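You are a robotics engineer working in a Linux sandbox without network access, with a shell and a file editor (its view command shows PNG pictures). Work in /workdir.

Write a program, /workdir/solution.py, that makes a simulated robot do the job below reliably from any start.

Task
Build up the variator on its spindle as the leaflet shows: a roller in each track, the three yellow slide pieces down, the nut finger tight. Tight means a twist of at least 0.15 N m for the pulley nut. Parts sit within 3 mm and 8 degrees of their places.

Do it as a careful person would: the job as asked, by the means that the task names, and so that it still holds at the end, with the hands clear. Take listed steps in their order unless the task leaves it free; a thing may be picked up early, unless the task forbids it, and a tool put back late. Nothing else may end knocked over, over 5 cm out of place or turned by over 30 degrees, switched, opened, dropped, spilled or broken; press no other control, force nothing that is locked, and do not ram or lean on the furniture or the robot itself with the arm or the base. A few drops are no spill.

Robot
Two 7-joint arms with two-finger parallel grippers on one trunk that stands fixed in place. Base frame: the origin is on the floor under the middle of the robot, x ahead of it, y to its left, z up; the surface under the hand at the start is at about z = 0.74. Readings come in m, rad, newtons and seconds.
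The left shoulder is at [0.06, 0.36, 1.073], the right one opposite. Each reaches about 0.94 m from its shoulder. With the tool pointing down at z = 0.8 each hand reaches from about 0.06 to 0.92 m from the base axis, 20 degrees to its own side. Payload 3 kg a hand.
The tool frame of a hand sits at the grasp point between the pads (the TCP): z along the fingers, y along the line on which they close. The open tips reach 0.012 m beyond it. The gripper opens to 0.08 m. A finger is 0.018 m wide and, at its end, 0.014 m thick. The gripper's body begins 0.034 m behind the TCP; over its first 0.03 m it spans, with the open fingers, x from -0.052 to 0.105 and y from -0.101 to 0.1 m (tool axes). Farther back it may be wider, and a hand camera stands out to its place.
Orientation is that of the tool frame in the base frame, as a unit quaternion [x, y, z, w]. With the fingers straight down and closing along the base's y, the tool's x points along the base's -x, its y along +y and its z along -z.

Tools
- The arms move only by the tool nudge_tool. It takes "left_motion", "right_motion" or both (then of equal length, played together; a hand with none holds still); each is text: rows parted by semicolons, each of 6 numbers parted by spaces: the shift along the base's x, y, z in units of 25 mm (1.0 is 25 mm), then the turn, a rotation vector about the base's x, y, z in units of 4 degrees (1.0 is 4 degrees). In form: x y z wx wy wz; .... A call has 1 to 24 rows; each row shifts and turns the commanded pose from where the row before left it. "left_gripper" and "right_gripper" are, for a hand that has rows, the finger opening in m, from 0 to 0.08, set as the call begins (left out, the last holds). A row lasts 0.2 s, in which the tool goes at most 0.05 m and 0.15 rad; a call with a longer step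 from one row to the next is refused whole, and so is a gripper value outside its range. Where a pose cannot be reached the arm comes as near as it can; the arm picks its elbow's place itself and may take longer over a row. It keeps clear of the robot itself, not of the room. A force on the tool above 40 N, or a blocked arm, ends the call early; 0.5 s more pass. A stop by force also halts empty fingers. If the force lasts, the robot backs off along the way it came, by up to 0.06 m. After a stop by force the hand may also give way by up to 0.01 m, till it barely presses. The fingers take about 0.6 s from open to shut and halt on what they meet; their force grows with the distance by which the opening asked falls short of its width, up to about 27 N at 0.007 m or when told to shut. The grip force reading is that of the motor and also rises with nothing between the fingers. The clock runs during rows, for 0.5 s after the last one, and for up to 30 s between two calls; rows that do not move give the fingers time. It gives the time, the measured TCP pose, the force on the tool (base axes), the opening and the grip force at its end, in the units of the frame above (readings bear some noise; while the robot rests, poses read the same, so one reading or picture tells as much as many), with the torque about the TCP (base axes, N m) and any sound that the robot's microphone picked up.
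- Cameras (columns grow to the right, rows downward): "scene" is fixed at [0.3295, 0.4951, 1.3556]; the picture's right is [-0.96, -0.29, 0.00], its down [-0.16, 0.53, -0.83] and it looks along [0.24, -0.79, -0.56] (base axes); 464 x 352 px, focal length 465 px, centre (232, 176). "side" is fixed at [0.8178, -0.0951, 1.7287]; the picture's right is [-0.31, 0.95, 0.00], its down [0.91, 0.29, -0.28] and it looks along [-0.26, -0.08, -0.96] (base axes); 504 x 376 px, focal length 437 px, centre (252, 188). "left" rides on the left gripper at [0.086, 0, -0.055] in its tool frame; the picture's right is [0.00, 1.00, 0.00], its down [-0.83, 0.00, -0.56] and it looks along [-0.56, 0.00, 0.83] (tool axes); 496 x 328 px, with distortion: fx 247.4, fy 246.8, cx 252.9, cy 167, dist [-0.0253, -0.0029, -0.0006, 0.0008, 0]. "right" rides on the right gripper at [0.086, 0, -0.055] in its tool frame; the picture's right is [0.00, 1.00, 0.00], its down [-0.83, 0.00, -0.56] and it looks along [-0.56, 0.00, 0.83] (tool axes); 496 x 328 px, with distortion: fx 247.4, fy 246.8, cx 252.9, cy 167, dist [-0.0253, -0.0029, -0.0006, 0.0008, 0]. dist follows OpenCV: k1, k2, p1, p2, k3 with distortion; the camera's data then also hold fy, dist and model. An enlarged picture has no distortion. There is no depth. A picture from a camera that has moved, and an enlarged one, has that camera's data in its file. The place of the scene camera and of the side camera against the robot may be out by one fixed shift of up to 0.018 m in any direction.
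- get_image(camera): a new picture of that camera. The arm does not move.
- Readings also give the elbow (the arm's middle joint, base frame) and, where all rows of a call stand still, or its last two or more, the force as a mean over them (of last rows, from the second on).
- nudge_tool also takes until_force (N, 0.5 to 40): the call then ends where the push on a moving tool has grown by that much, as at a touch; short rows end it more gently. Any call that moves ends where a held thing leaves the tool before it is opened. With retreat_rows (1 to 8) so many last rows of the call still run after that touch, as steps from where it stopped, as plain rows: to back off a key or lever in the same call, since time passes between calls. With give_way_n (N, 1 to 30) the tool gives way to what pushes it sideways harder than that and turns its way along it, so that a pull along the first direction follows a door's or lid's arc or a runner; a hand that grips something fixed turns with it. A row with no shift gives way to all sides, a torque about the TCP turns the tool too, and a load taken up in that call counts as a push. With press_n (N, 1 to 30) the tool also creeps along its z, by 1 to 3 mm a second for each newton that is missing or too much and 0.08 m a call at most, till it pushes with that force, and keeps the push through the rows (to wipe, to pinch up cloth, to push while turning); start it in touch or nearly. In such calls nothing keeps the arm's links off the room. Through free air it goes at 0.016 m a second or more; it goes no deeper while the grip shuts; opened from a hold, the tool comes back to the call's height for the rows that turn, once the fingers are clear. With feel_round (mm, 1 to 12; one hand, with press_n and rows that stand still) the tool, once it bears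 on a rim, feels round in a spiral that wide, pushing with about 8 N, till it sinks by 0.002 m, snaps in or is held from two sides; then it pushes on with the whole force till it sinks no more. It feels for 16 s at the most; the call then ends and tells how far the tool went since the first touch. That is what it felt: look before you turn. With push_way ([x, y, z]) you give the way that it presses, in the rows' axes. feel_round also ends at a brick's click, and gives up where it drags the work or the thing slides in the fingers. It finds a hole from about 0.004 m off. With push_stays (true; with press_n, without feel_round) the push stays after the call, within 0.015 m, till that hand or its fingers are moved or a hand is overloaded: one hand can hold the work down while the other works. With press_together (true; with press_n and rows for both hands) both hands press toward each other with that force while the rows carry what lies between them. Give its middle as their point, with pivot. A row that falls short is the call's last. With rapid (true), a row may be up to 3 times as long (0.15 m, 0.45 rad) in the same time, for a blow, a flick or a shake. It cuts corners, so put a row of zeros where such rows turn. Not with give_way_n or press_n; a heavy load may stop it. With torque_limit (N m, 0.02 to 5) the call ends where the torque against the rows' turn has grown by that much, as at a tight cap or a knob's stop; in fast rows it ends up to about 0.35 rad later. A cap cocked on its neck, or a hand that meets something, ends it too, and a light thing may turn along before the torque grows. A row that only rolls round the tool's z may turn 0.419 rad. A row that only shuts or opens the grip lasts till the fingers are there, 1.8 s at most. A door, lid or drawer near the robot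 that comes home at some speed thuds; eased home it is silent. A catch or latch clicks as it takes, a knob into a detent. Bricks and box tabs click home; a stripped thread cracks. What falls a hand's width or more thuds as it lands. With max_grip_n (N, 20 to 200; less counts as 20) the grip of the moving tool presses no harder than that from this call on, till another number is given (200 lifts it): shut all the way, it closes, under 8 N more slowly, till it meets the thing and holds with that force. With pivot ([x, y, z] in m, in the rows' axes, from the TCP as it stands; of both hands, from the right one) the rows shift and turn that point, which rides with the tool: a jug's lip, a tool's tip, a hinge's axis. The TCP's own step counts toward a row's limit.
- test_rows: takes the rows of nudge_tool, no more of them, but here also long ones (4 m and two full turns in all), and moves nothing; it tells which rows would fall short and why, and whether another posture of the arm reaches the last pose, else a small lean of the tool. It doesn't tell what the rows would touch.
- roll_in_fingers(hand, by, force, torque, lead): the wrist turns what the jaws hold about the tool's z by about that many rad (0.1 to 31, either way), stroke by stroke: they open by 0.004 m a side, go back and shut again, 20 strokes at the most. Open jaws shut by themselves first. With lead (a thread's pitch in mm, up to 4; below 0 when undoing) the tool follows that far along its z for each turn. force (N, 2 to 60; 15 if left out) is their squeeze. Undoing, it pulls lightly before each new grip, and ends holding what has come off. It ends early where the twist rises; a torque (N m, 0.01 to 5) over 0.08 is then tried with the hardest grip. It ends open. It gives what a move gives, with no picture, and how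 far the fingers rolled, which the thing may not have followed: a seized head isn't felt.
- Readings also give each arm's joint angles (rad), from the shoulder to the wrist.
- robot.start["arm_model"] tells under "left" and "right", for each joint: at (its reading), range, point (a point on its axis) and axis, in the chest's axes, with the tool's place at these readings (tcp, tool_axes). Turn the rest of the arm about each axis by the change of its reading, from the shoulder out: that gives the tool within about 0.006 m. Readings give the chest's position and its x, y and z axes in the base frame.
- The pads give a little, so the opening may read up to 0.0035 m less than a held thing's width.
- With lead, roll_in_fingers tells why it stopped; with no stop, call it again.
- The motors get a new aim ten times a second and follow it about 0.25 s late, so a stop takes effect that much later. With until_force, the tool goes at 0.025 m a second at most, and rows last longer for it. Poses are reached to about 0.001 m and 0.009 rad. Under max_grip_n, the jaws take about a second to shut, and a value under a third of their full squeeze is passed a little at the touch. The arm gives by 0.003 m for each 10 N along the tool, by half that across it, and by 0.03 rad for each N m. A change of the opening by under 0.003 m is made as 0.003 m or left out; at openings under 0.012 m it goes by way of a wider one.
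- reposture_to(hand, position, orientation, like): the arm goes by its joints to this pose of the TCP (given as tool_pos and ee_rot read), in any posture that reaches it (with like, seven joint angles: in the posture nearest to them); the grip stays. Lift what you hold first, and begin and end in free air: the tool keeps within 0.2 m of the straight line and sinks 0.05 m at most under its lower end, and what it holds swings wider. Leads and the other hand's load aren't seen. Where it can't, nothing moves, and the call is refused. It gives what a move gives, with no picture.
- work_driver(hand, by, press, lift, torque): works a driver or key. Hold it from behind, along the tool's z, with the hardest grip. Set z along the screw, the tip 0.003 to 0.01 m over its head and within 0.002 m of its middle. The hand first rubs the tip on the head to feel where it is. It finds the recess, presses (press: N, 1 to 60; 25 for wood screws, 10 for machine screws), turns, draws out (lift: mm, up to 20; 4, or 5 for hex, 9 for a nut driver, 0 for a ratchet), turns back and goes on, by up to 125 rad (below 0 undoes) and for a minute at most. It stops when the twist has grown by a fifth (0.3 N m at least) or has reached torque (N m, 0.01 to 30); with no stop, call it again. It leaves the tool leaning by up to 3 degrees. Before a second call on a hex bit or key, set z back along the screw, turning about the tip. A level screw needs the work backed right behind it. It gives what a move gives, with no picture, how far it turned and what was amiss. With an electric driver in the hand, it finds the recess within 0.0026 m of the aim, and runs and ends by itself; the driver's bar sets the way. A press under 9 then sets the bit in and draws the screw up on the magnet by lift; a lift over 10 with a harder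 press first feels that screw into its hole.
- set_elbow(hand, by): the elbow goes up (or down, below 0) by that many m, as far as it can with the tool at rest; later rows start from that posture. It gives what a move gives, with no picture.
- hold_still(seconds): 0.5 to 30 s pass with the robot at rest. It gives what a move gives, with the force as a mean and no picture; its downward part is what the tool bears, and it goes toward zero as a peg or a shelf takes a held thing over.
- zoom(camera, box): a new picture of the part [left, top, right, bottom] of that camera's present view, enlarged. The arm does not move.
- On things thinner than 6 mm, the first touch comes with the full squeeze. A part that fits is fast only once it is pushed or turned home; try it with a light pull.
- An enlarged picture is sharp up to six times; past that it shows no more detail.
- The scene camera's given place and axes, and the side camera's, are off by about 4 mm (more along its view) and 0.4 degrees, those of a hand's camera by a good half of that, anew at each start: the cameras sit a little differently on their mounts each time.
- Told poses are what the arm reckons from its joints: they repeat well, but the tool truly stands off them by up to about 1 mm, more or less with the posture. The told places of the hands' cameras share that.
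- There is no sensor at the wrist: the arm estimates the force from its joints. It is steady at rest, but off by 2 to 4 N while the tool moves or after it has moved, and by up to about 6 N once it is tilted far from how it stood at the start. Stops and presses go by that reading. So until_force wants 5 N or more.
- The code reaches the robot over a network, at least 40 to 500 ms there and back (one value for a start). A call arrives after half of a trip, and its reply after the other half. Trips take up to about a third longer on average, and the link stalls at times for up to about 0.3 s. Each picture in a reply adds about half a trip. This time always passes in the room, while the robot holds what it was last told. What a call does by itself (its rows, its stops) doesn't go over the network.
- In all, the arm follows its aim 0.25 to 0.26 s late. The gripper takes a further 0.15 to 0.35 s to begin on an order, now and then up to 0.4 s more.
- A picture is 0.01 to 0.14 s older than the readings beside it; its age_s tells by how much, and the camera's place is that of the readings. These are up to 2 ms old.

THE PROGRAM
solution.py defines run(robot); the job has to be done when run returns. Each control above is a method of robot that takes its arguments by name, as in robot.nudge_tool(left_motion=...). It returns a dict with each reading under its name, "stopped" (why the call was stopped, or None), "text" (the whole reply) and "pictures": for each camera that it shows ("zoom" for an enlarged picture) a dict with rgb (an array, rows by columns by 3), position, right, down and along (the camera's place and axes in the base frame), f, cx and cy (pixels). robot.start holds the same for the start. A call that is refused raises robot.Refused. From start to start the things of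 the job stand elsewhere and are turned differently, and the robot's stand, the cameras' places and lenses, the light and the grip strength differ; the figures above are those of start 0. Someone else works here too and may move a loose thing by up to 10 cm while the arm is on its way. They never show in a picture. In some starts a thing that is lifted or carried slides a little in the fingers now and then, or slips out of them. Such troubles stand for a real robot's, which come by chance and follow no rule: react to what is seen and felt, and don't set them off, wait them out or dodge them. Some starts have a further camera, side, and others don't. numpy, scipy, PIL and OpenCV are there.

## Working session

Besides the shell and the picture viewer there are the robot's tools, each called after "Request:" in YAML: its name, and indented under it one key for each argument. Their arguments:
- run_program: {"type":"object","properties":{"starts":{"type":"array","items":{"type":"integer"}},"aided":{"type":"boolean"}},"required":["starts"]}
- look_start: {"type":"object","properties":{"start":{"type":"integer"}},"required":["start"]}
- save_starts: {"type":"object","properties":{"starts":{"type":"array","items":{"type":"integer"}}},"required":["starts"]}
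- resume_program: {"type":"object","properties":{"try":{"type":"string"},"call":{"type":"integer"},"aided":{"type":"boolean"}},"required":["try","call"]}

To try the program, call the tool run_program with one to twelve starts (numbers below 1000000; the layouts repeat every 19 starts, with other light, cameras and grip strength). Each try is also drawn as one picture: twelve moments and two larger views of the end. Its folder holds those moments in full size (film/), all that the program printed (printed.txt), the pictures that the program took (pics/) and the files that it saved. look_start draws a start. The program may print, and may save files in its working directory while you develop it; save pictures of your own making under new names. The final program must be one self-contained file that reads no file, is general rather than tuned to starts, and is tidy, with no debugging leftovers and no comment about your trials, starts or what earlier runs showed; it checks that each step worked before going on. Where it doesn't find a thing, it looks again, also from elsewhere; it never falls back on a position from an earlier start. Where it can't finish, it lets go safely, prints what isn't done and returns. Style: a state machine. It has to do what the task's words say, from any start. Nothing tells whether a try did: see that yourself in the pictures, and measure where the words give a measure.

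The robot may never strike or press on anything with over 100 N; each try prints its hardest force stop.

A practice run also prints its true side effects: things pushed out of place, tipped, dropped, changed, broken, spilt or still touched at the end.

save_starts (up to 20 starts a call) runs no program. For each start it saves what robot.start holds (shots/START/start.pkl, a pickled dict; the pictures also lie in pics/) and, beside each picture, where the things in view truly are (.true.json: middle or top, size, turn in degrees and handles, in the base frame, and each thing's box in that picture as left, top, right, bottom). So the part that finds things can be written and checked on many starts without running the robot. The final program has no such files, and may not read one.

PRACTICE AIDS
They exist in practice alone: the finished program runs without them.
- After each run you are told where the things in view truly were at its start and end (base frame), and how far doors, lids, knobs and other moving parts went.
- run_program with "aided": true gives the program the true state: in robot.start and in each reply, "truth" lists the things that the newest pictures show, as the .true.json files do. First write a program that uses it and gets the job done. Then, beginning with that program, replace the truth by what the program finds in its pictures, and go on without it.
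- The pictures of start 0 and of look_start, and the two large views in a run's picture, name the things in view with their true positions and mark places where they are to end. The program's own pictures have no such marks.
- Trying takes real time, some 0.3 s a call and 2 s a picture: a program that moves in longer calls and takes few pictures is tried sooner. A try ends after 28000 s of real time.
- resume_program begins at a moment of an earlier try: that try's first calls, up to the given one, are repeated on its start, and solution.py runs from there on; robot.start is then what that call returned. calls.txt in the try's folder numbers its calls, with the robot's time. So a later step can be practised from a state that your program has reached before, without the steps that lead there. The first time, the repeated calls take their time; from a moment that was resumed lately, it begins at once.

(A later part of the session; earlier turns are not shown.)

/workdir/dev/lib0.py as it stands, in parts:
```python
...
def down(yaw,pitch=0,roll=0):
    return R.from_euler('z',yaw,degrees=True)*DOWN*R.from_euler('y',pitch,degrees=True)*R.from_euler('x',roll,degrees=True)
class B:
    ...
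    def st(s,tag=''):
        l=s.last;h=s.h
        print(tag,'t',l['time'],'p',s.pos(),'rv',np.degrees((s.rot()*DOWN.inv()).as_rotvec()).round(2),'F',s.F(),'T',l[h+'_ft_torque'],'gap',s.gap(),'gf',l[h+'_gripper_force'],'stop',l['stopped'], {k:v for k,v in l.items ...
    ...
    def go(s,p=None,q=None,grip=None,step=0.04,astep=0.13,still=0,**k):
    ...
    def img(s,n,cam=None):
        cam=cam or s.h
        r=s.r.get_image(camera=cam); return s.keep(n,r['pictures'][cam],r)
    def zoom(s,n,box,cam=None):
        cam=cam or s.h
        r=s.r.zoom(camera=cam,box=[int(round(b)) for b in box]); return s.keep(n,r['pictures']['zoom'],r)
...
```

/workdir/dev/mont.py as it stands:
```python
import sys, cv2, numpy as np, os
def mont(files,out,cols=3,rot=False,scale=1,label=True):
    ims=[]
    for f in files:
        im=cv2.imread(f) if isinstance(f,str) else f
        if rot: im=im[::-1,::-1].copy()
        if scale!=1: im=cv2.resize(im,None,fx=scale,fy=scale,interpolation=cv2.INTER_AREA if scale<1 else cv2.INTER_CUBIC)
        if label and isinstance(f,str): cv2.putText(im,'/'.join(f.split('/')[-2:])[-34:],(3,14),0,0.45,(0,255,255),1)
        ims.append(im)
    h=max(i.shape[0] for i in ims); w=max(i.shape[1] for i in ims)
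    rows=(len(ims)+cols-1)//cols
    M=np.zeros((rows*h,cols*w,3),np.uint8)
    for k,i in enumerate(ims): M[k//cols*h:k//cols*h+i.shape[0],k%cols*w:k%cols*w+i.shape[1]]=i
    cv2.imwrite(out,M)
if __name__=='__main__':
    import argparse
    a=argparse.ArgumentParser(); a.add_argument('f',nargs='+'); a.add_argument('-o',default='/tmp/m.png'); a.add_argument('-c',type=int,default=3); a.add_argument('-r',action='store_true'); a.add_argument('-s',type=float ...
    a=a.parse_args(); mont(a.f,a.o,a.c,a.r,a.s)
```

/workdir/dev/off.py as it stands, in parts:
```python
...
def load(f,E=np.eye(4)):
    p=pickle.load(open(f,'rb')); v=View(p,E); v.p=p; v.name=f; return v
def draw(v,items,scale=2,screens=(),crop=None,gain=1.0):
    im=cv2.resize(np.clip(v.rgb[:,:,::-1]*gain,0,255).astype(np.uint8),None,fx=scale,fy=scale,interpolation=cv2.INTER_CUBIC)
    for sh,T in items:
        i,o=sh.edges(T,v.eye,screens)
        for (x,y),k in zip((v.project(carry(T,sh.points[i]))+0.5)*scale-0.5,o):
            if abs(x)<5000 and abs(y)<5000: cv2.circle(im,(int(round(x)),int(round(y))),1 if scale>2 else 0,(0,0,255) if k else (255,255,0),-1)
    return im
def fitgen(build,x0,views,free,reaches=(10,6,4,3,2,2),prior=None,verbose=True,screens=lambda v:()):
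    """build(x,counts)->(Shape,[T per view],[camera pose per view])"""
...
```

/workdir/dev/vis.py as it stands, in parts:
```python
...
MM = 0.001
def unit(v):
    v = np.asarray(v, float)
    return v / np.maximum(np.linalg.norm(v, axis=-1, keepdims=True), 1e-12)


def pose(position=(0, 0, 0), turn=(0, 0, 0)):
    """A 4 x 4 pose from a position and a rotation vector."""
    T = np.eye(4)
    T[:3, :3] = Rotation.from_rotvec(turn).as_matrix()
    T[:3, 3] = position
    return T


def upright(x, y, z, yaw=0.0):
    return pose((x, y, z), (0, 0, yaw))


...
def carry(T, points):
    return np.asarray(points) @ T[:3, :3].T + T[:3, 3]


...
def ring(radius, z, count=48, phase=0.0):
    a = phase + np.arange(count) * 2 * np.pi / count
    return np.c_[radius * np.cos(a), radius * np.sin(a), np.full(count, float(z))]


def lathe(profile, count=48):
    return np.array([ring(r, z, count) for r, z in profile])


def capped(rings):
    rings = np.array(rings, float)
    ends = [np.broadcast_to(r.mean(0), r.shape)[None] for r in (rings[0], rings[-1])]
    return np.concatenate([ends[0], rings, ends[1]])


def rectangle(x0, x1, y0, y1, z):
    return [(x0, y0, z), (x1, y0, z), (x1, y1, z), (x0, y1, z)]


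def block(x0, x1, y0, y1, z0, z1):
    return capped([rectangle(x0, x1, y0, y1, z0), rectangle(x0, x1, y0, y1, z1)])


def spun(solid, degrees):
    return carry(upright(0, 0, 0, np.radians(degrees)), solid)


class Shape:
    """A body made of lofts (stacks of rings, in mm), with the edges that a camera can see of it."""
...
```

View /tmp/m.png

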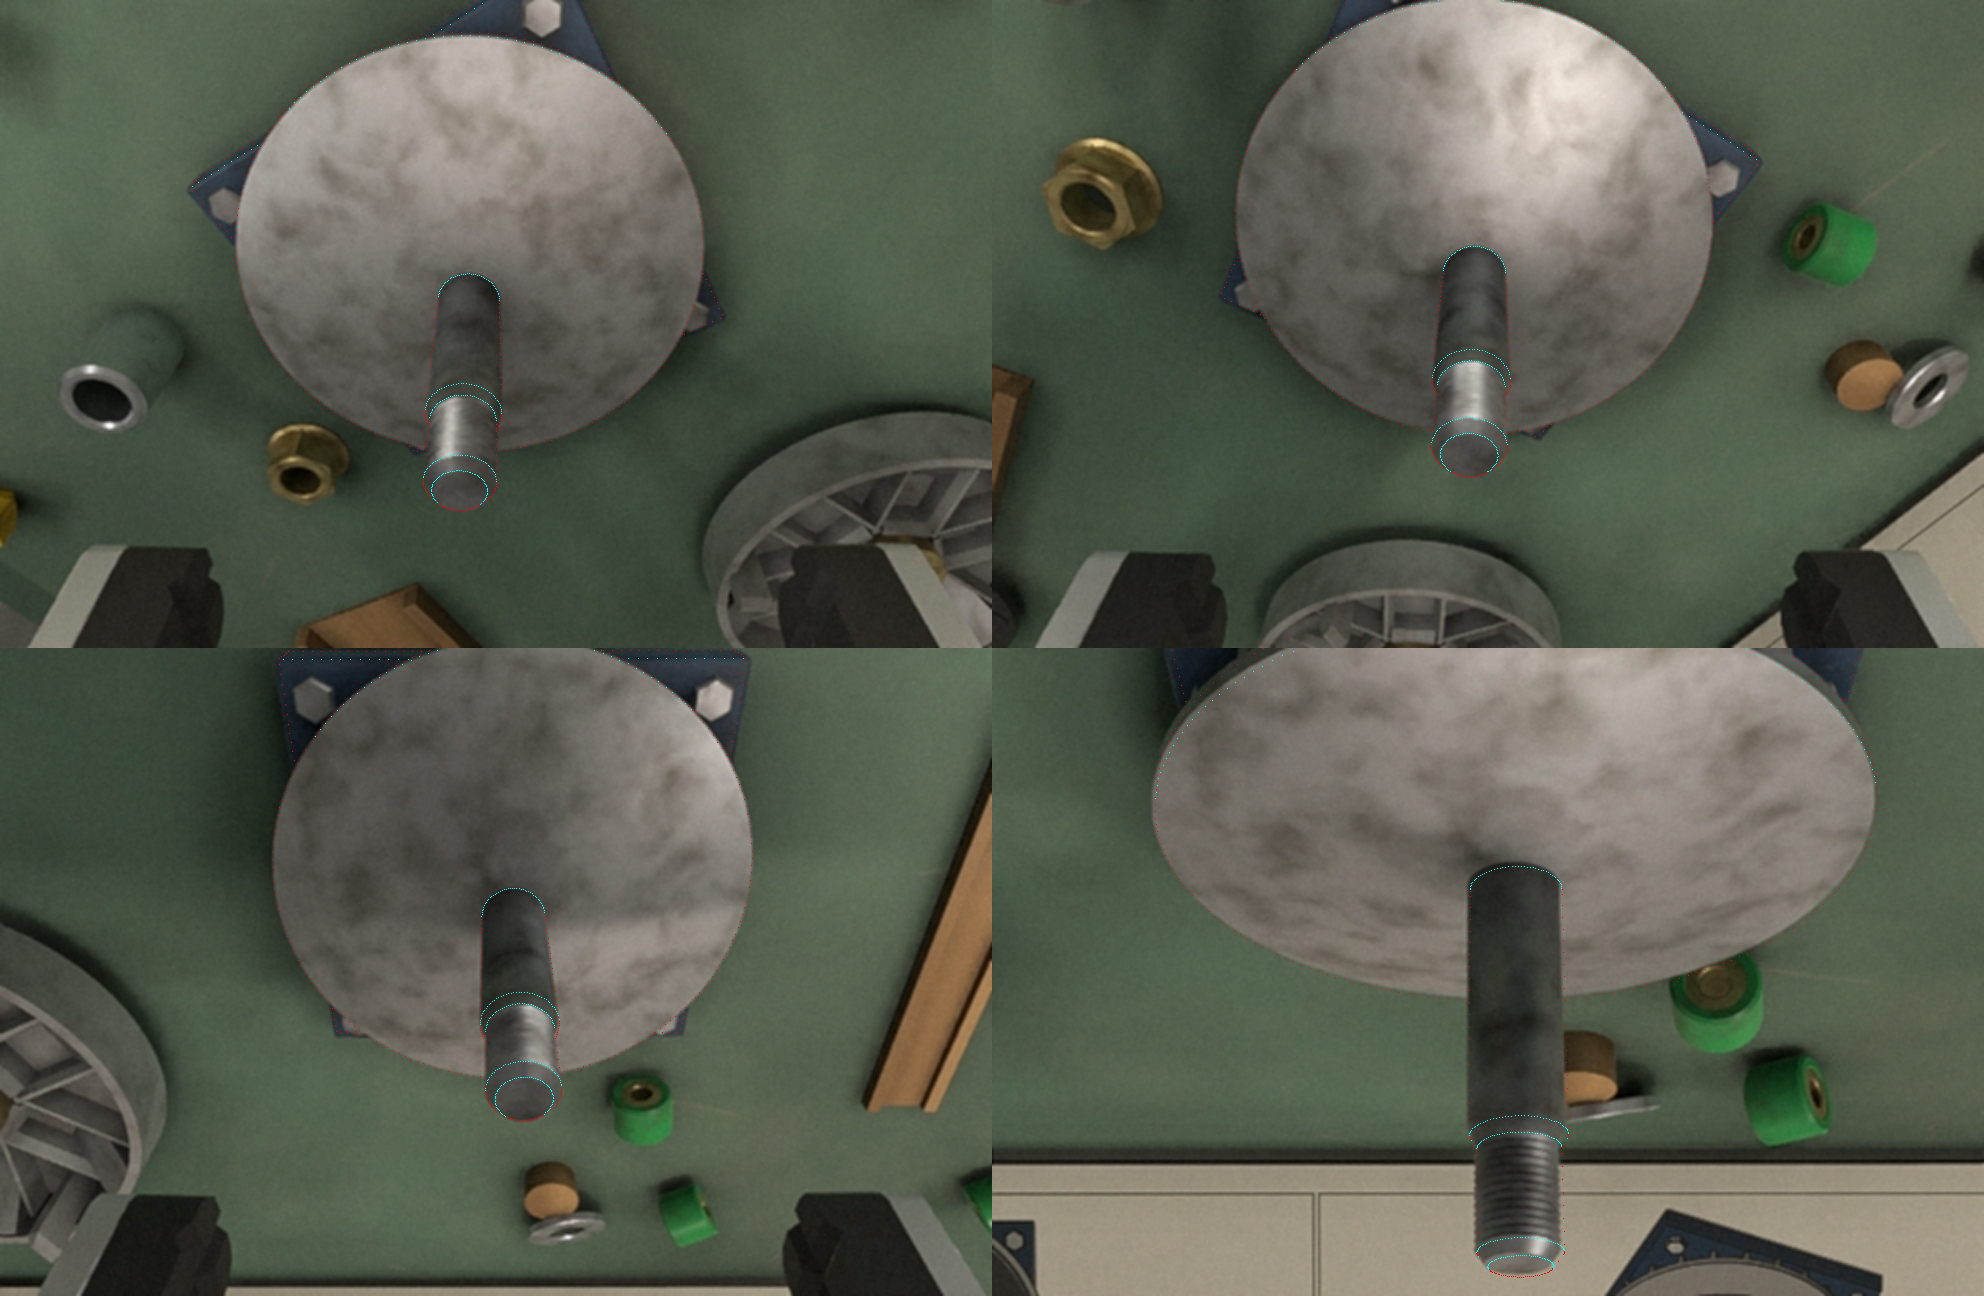

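```bash
cd /workdir/dev; cat > m2.py <<'E'
from off import *
import glob,sys
E0=pose(np.array([-2.07,1.67,0.4])*MM,np.radians([-0.07,0.19,0]))
R3='../runs/003_start0/';R4='../runs/004_start0/'
def part(files,solids,x,stages,sp=0.8,scale=2,cols=2,out='/tmp/m.png',gain=1.0):
    V=[load(f+'.pkl') for f in files]
    x=dict(dict(rx=0.,ry=0.,yaw=0.,z=740.),**x)
    per=[]
    for i in range(len(V)):
        for a in 'xy': x[f'_{a}{i}']=0.; per.append(f'_{a}{i}')
    def build(x,c):
        Ts=[pose(np.array([x['x'],x['y'],x['z']])*MM+x[f'_x{i}']*MM*V[i].told[:3,0]+x[f'_y{i}']*MM*V[i].told[:3,1],np.radians([x['rx'],x['ry'],0]))@upright(0,0,0,np.radians(x['yaw'])) for i in range(len(V))]
        return Shape(solids(x),sp,c),Ts,[v.told@E0 for v in V]
    for free,reaches in stages:
        x=fitgen(build,x,V,free.split()+per,reaches=reaches)
    sh,Ts,_=build(x,None)
    mont([draw(v,[(sh,T)],scale,gain=gain) for v,T in zip(V,Ts)],out,cols)
    return x
w=sys.argv[1]
if w=='fix':
    def s(x): return [lathe([(0,x['zd']-x['td']),(x['R'],x['zd']-x['td']),(x['R'],x['zd']),(x['rs'],x['zc']),(x['rs'],x['zs']),(x['rt'],x['zs']+x['cs']),(x['rt'],x['zt']-x['ct']),(x['rt']-x['cr'],x['zt']),(0,x['zt'])],96),block(-x['b'],x['b'],-x['b'],x['b'],0,x['hb'])]
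    part([R4+'spindle0',R4+'top_86_120',R4+'top_93_0',R3+'spindle0',R4+'top_86_0',R4+'cal_86_0',R4+'cal_93_60',R4+'top_86_-60',R4+'spindle42',R4+'spindle-48'],s,dict(x=632.64,y=-184.46,zd=22.9,td=3.,R=55.,rs=7.,zc=32.1,zs=72.4,rt=6.,cs=2,zt=91.7,ct=2.,cr=1.5,b=49.3,hb=10.),[('',(8,6,4)),('td rs zc zs rt cs zt ct cr b hb',(5,4,3,2,2))],sp=1.2,scale=1,cols=4)
if w=='boss':
    def s(x): return [lathe([(x['ri'],x['c']),(x['ri']+x['c'],0),(x['ro']-x['d'],0),(x['ro'],x['d']),(x['ro'],30-x['d']),(x['ro']-x['d'],30),(x['ri']+x['c'],30),(x['ri'],30-x['c']),(x['ri'],x['c'])])]
    part([R3+'boss0',R3+'boss34'],s,dict(x=536.,y=-164.,ri=7.3,ro=11.,c=0.8,d=1.),[('x y',(16,10,6)),('x y ri ro c d',(5,4,3,2,2))],out='/tmp/m1.png')
if w=='nut':
    def s(x): return [lathe([(x['ri'],0),(x['rf'],0),(x['rf'],x['h1']),(x['r2'],x['h2']),(x['ri'],x['h2'])]),np.array([ring(x['af']/3**.5,z,6) for z in (x['h2'],x['h3'])]+[ring(9,x['h3'],6)]),lathe([(x['af']/2,x['h3']),(x['rt'],13),(x['ri']+x['c'],13),(x['ri'],13-x['c']),(x['ri'],0)])]
    part([R3+'nut0',R3+'nut34',R4+'nut0',R4+'nut-48'],s,dict(x=549.,y=-223.,yaw=0.,ri=6.,rf=13.,h1=1.,h2=2.,r2=11.5,af=19.,h3=12.,rt=8.5,c=0.3),[('x y yaw',(16,10,6)),('x y yaw ri rf h1 h2 r2 af h3 rt c',(5,4,3,2,2))],out='/tmp/m2.png')
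if w=='slide':
    def s(x):
        o=[block(x['x0'],x['xb'],-x['w'],x['w'],x['h1'],15),block(x['xl'],x['xb'],-x['wl'],x['wl'],0,x['h1'])]
        for k in (1,-1):
            o.append(block(x['xb'],x['x1'],k*x['g'],k*x['w'],x['h1'],15))
            o.append(capped([rectangle(x['xb'],x['x2'],k*x['g2'],k*x['w2'],0),rectangle(x['xb'],x['x2'],k*x['g'],k*x['wl'],x['h0']),rectangle(x['xb'],x['x2'],k*x['g'],k*x['wl'],x['h1'])]))
        return o
    part([R3+'slide0',R3+'slide34',R4+'slide0',R4+'slide-48'],s,dict(x=561.,y=-83.,yaw=138.,x0=-7.,xb=-2.5,x1=7.,w=8.,g=2.5,h1=7.,h0=3.,wl=6.,xl=-4.,x2=7.,g2=3.5,w2=4.8),[('x y yaw',(16,10,6)),('x y yaw xb x1 w g h1 h0 wl x2 g2 w2',(5,4,3,2,2))],sp=0.4,out='/tmp/m3.png')
if w=='roller':
    def s(x): return [carry(pose((0,0,9),(np.pi/2,0,0)),lathe([(x['ri'],-7),(9-x['c'],-7),(9,x['c']-7),(9,7-x['c']),(9-x['c'],7),(x['ri'],7),(x['ri'],-7)]))]
    part([R3+'roller0',R3+'roller34'],s,dict(x=509.,y=-63.,yaw=-89.,ri=3.,c=0.8),[('x y yaw',(16,10,6)),('x y z yaw ri c',(5,4,3,2,2))],out='/tmp/m4.png')
if w=='washer':
    def s(x): return [lathe([(x['ri'],-1.5),(x['ro'],-1.5),(x['ro'],1.5-x['c']),(x['ro']-x['c'],1.5),(x['ri']+x['c'],1.5),(x['ri'],1.5-x['c']),(x['ri'],-1.5)])]
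    part([R3+'washer0',R3+'washer34'],s,dict(x=771.,y=-163.,z=747.,ry=23.,rx=-7.,ri=6.5,ro=14.,c=0.4),[('x y rx ry',(16,10,6)),('x y rx ry ri ro c',(5,4,3,2,2))],out='/tmp/m5.png')
E
for w in fix boss nut slide roller washer; do echo $w; python3 m2.py $w | tail -2; done; python3 mont.py /tmp/m1.png /tmp/m4.png /tmp/m5.png -c 1 -s 0.7 -o /tmp/m6.png
```

```text
fix
{'td': 3.11, 'rs': 6.95, 'zc': 31.96, 'zs': 71.96, 'rt': 5.97, 'cs': 3.04, 'zt': 91.9, 'ct': 2.01, 'cr': 1.39, 'b': 49.63, 'hb': 11.6, '_x0': -0.4, '_y0': -0.57, '_x1': -0.04, '_y1': -0.21, '_x2': 0.03, '_y2': -0.11, '_x3': 0.24, '_y3': 0.47, '_x4': -0.07, '_y4': 0.0, '_x5': -0.01, '_y5': -0.05, '_x6': 0.02, '_y6': 0.21, '_x7': -0.07, '_y7': -0.04, '_x8': -0.31, '_y8': -0.52, '_x9': -0.36, '_y9': -0.75}
median res [0.16, 0.4, 0.25, 0.3, 0.27, 0.19, 0.32, 0.38, 0.25, 0.17]
boss
{'x': 536.48, 'y': -164.1, 'ri': 7.29, 'ro': 11.12, 'c': 0.85, 'd': 1.33, '_x0': -0.01, '_y0': -0.24, '_x1': 0.02, '_y1': 0.52}
median res [0.09, 0.19]
nut
{'x': 550.2, 'y': -225.35, 'yaw': 0.98, 'ri': 6.05, 'rf': 13.07, 'h1': 1.2, 'h2': 2.11, 'r2': 11.86, 'af': 19.27, 'h3': 12.47, 'rt': 9.0, 'c': 0.12, '_x0': 2.49, '_y0': -0.76, '_x1': 2.25, '_y1': -0.36, '_x2': 2.04, '_y2': 0.3, '_x3': 0.65, '_y3': -0.55}
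median res [0.21, 0.28, 0.35, 0.27]
slide
{'x': 563.97, 'y': -82.23, 'yaw': 138.38, 'xb': -2.07, 'x1': 6.57, 'w': 8.06, 'g': 2.42, 'h1': 6.32, 'h0': 2.02, 'wl': 6.1, 'x2': 6.61, 'g2': 2.96, 'w2': 4.8, '_x0': -0.11, '_y0': -2.91, '_x1': -0.44, '_y1': -1.98, '_x2': -0.59, '_y2': -0.61, '_x3': -0.63, '_y3': -1.91}
median res [0.47, 0.39, 0.36, 0.28]
roller
{'x': 510.21, 'y': -62.67, 'z': 741.48, 'yaw': -89.27, 'ri': 3.51, 'c': 0.79, '_x0': 0.37, '_y0': -0.81, '_x1': -0.07, '_y1': -1.2}
median res [0.23, 0.39]
washer
{'x': 772.03, 'y': -163.15, 'rx': -8.96, 'ry': 21.69, 'ri': 6.28, 'ro': 14.08, 'c': -0.01, '_x0': 0.25, '_y0': 0.07, '_x1': -0.03, '_y1': -0.27}
median res [0.24, 0.27]
```

View /tmp/m3.png

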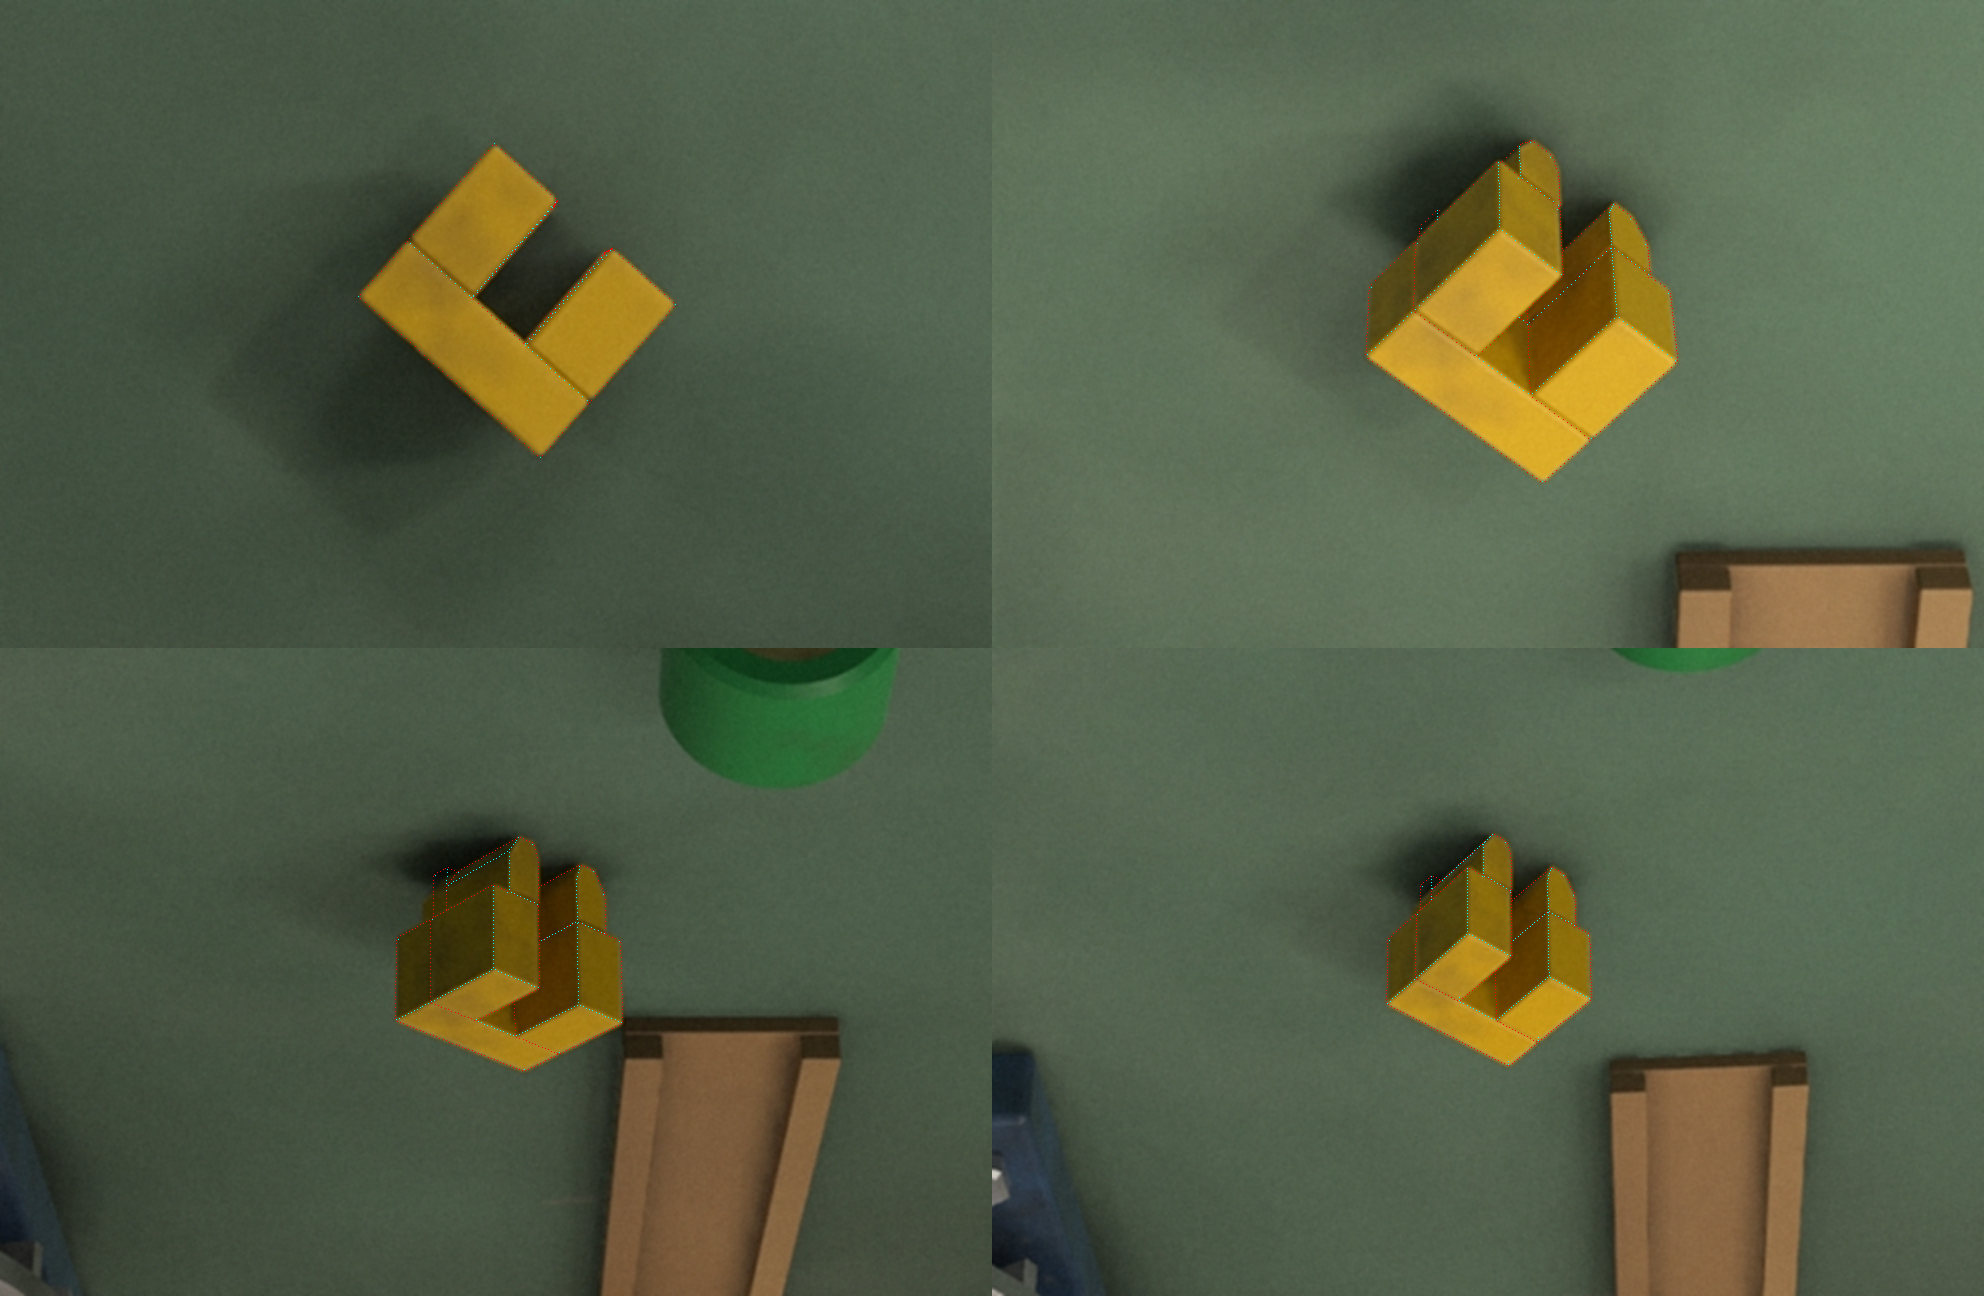

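```bash
cd /workdir/dev; cat >> m2.py <<'E'
if w=='sheave':
    def s(x):
        o=[lathe([(16,0),(55,x['zb']),(55,x['zr']),(x['rr'],x['zr']),(x['rr'],x['zf']),(x['rb'],x['zf']),(x['rb'],x['zh']-x['cb']),(x['rb']-x['cb'],x['zh']),(x['ri']+x['c'],x['zh']),(x['ri'],x['zh']-x['c']),(x['ri'],0)],96)]
        for a in range(0,360,60):
            for k in (1,-1):
                o.append(spun(block(x['w0'],51.5,k*x['wi'],k*x['wo'],x['zf'],x['zw']),a))
            o.append(spun(capped([[(x['r0'],y,x['zf']),(x['r1'],y,x['zf']),(x['r1'],y,x['z1'])] for y in (-x['wr'],x['wr'])]),a))
            o.append(spun(block(x['rb'],x['s1'],-x['wr'],x['wr'],x['zf'],x['zs']),a))
        for a in (30,150,270):
            o.append(spun(capped([rectangle(x['g0'],x['g1'],-x['gw'],x['gw'],x['zf']),rectangle(x['g0'],x['g1'],-x['gw'],x['gw'],x['gz']),rectangle(x['g2'],x['g1'],-x['gt'],x['gt'],40)]),a))
        return o
    part([R3+'sheave0',R3+'sheave34',R4+'sheave0',R4+'sheave-48'],s,dict(x=694.,y=-342.,yaw=-125.,zb=8.,zr=28.,rr=52.,zf=12.,rb=16.,zh=29.,cb=0.5,ri=11.4,c=0.4,w0=16.,wi=7.7,wo=9.2,zw=21.,r0=29.,r1=51.,z1=26.,wr=7.,s1=18.,zs=20.,g0=43.,g1=53.,gw=2.,gz=37.,g2=44.,gt=0.8),
      [('x y yaw',(12,8,6)),('x y yaw zb zr rr rb zh zw g0 g1',(6,5,4,3,2,2)),('x y yaw zb zr rr zf rb zh ri wi wo zw r0 r1 z1 wr s1 zs g0 g1 gw gz g2 gt',(3,3,2,2,2))],sp=1.2,out='/tmp/m3.png')
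if w=='plate':
    def s(x):
        out=[]
        for a in (0,120,240):
            h=np.arcsin(x['nw']/x['R'])
            pts=[(x['nr'],-x['nw']),(x['nr'],x['nw'])]+[(x['R']*np.cos(t),x['R']*np.sin(t)) for t in np.linspace(h,2*np.pi/3-h,24)]
            out.append(spun(np.c_[np.array(pts),np.zeros(len(pts))],a))
        out=np.concatenate(out); up=np.array([0,0,1.])
        hub=unit(out)*12
        return [np.array([hub-7*up,out-7*up,out+(x['t']-7)*up,hub+(x['t']-7)*up]),lathe([(x['rh'],x['t']-8),(x['rh'],x['t']-7),(x['rh'],7-x['d']),(x['rh']-x['d'],7),(x['ri']+x['c'],7),(x['ri'],7-x['c']),(x['ri'],-7)])]
    part([R3+'plate0',R3+'plate34',R4+'plate0',R4+'plate42',R4+'plate-48'],s,dict(x=512.,y=-415.,z=753.,rx=6.,yaw=42.,R=51.,nw=6.5,nr=40.,t=3.,rh=15.,d=0.6,ri=7.3,c=0.6),[('x y yaw rx ry',(16,10,6)),('x y yaw rx ry nw nr t rh d ri c',(5,4,3,2,2))],sp=1.2,out='/tmp/m4.png',gain=2,scale=1.3,cols=3)
E
for w in sheave plate; do echo $w; python3 m2.py $w | tail -2; done
```

```text
sheave
{'x': 693.95, 'y': -342.27, 'yaw': -125.44, 'zb': 10.81, 'zr': 30.42, 'rr': 51.83, 'zf': 12.93, 'rb': 15.99, 'zh': 28.89, 'ri': 10.95, 'wi': 7.42, 'wo': 8.87, 'zw': 22.48, 'r0': 32.03, 'r1': 51.84, 'z1': 29.24, 'wr': 7.6, 's1': 18.72, 'zs': 19.88, 'g0': 42.95, 'g1': 53.01, 'gw': 1.99, 'gz': 38.83, 'g2': 43.79, 'gt': 1.96, '_x0': 0.6, '_y0': 0.59, '_x1': 0.46, '_y1': -0.14, '_x2': -0.26, '_y2': -0.62, '_x3': -0.25, '_y3': -1.03}
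median res [0.23, 0.26, 0.28, 0.27]
plate
{'x': 511.55, 'y': -415.42, 'yaw': 42.13, 'rx': 6.38, 'ry': 0.07, 'nw': 6.45, 'nr': 38.67, 't': 3.87, 'rh': 14.83, 'd': 0.01, 'ri': 7.18, 'c': 0.03, '_x0': 0.66, '_y0': 0.69, '_x1': 0.4, '_y1': 0.27, '_x2': -0.06, '_y2': -0.23, '_x3': 0.28, '_y3': 0.14, '_x4': 0.16, '_y4': -0.24}
median res [0.35, 0.24, 0.18, 0.21, 0.28]
```

View /tmp/m3.png

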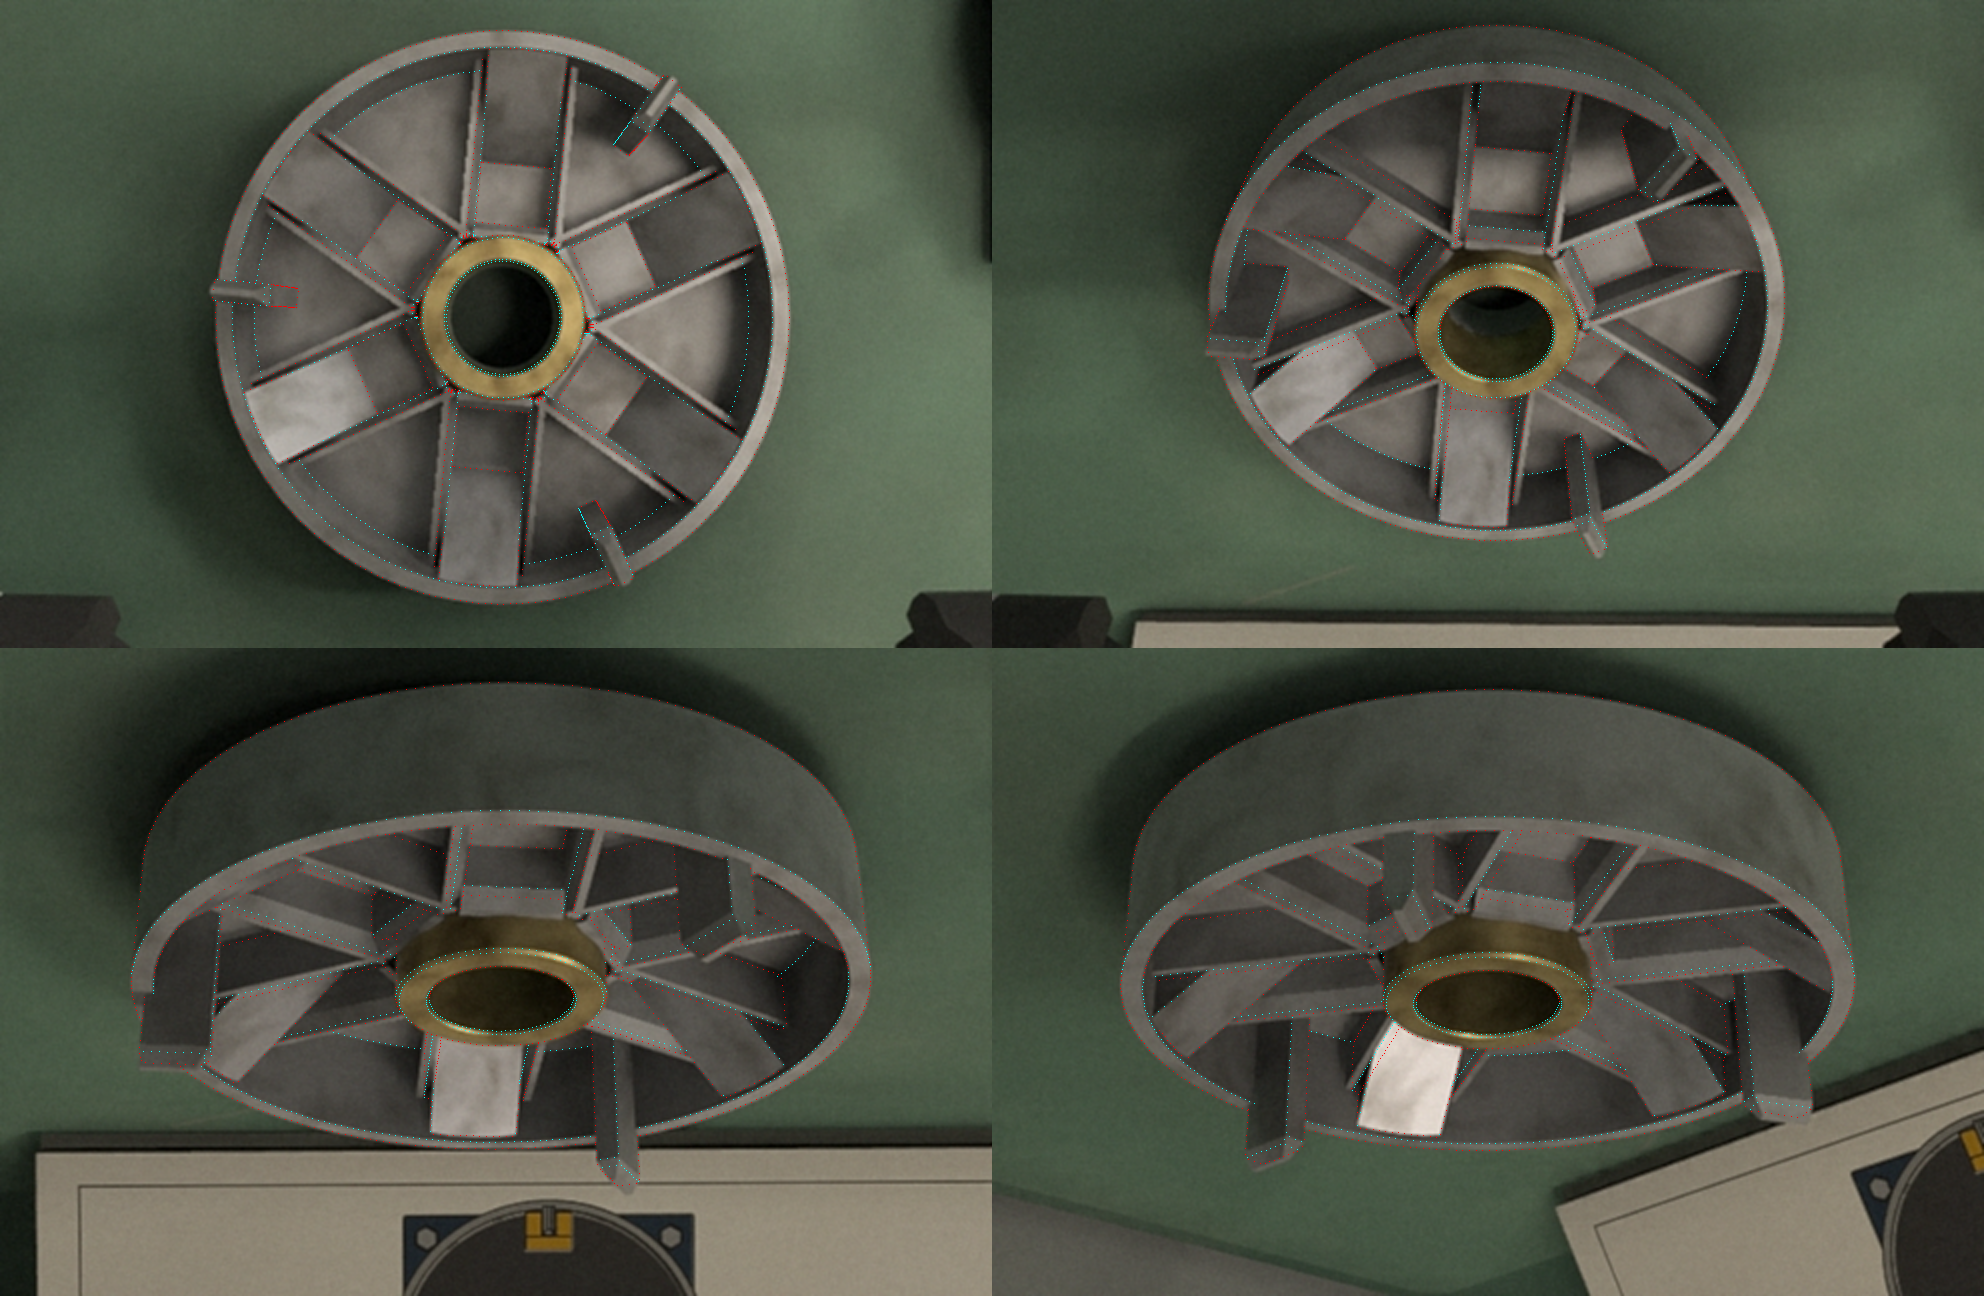

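View /tmp/m4.png

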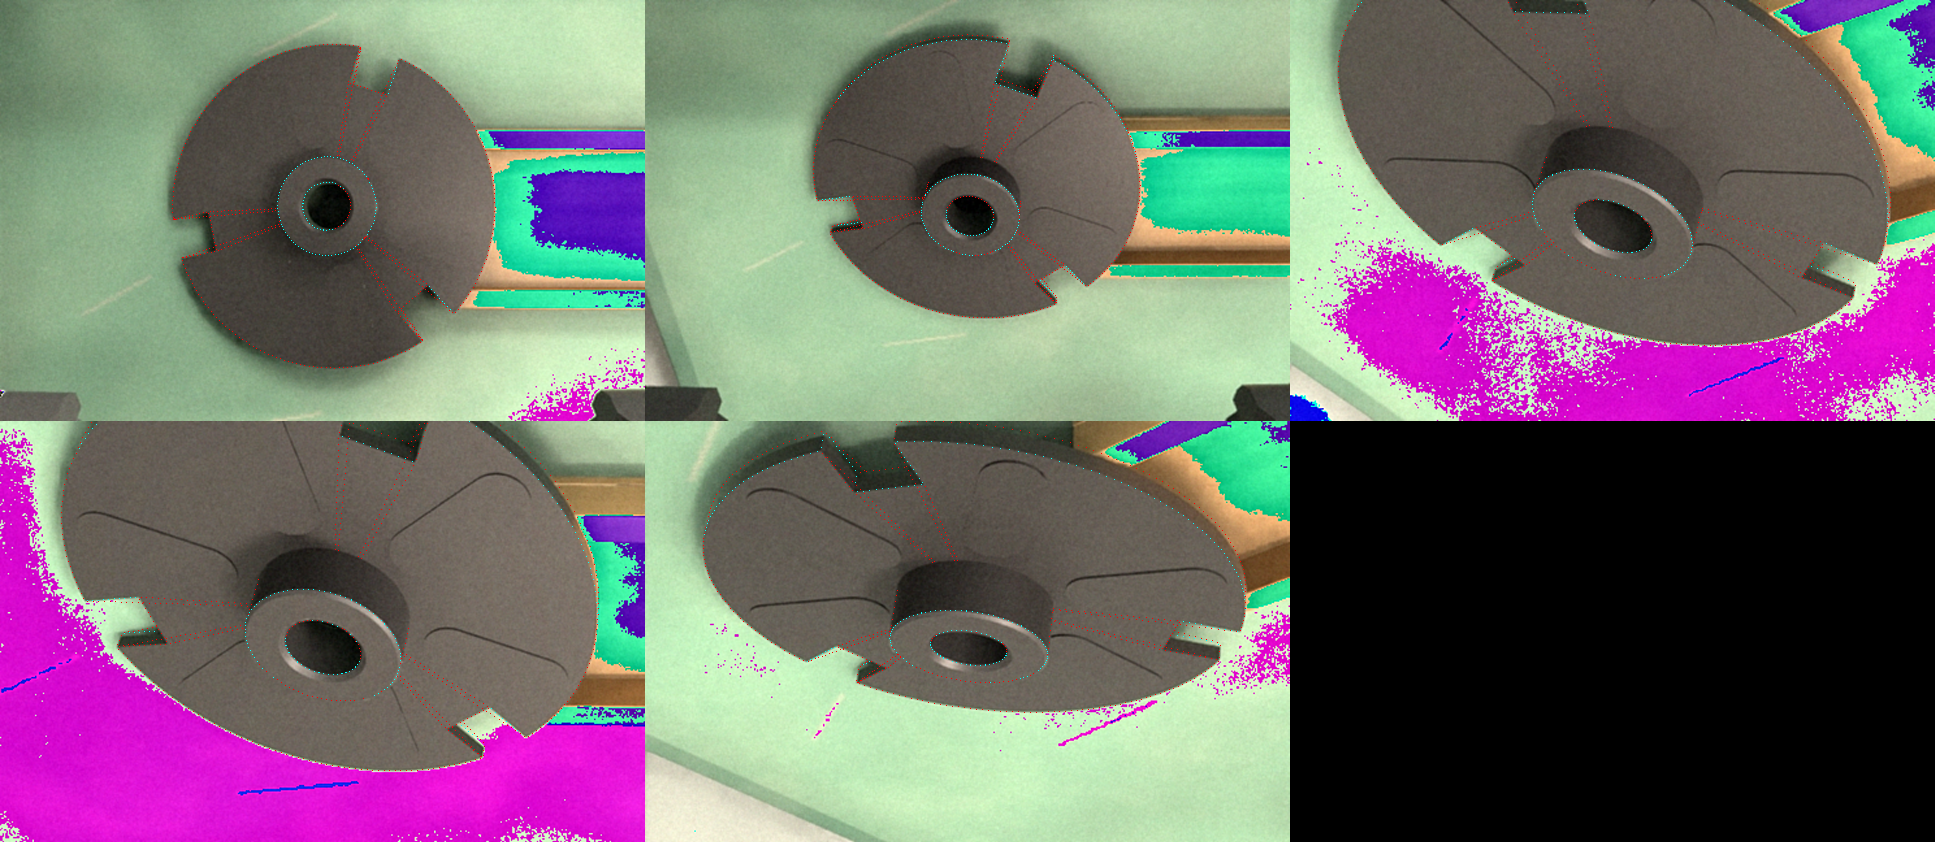

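```bash
cd /workdir/dev; sed -i 's/v.rgb\[:,:,::-1\]\*gain/v.rgb[:,:,::-1]*float(gain)/' off.py; cat > e3.py <<'E'
def run(robot):
    l=B(robot,'left'); l.go([0.40,0.36,1.10],down(0)); l.st('left')
    b=B(robot); b.last=l.last
    print('elbow',b.last['right_elbow'])
    for k,(p,pitch) in enumerate([([0.45,-0.25,1.05],25),([0.62,-0.25,1.05],25)]):
        b.go(p,down(0,pitch),grip=0.0); b.st(); print(b.last['right_joint angles'],b.last['right_elbow'])
        b.img(f's{k}')
        for i in range(2):
            for j in range(3):
                b.zoom(f's{k}_{i}{j}',[j*149,i*115,j*149+198,i*115+131])
E
cat lib0.py e3.py > ../solution.py
```

```text
(no output)
```

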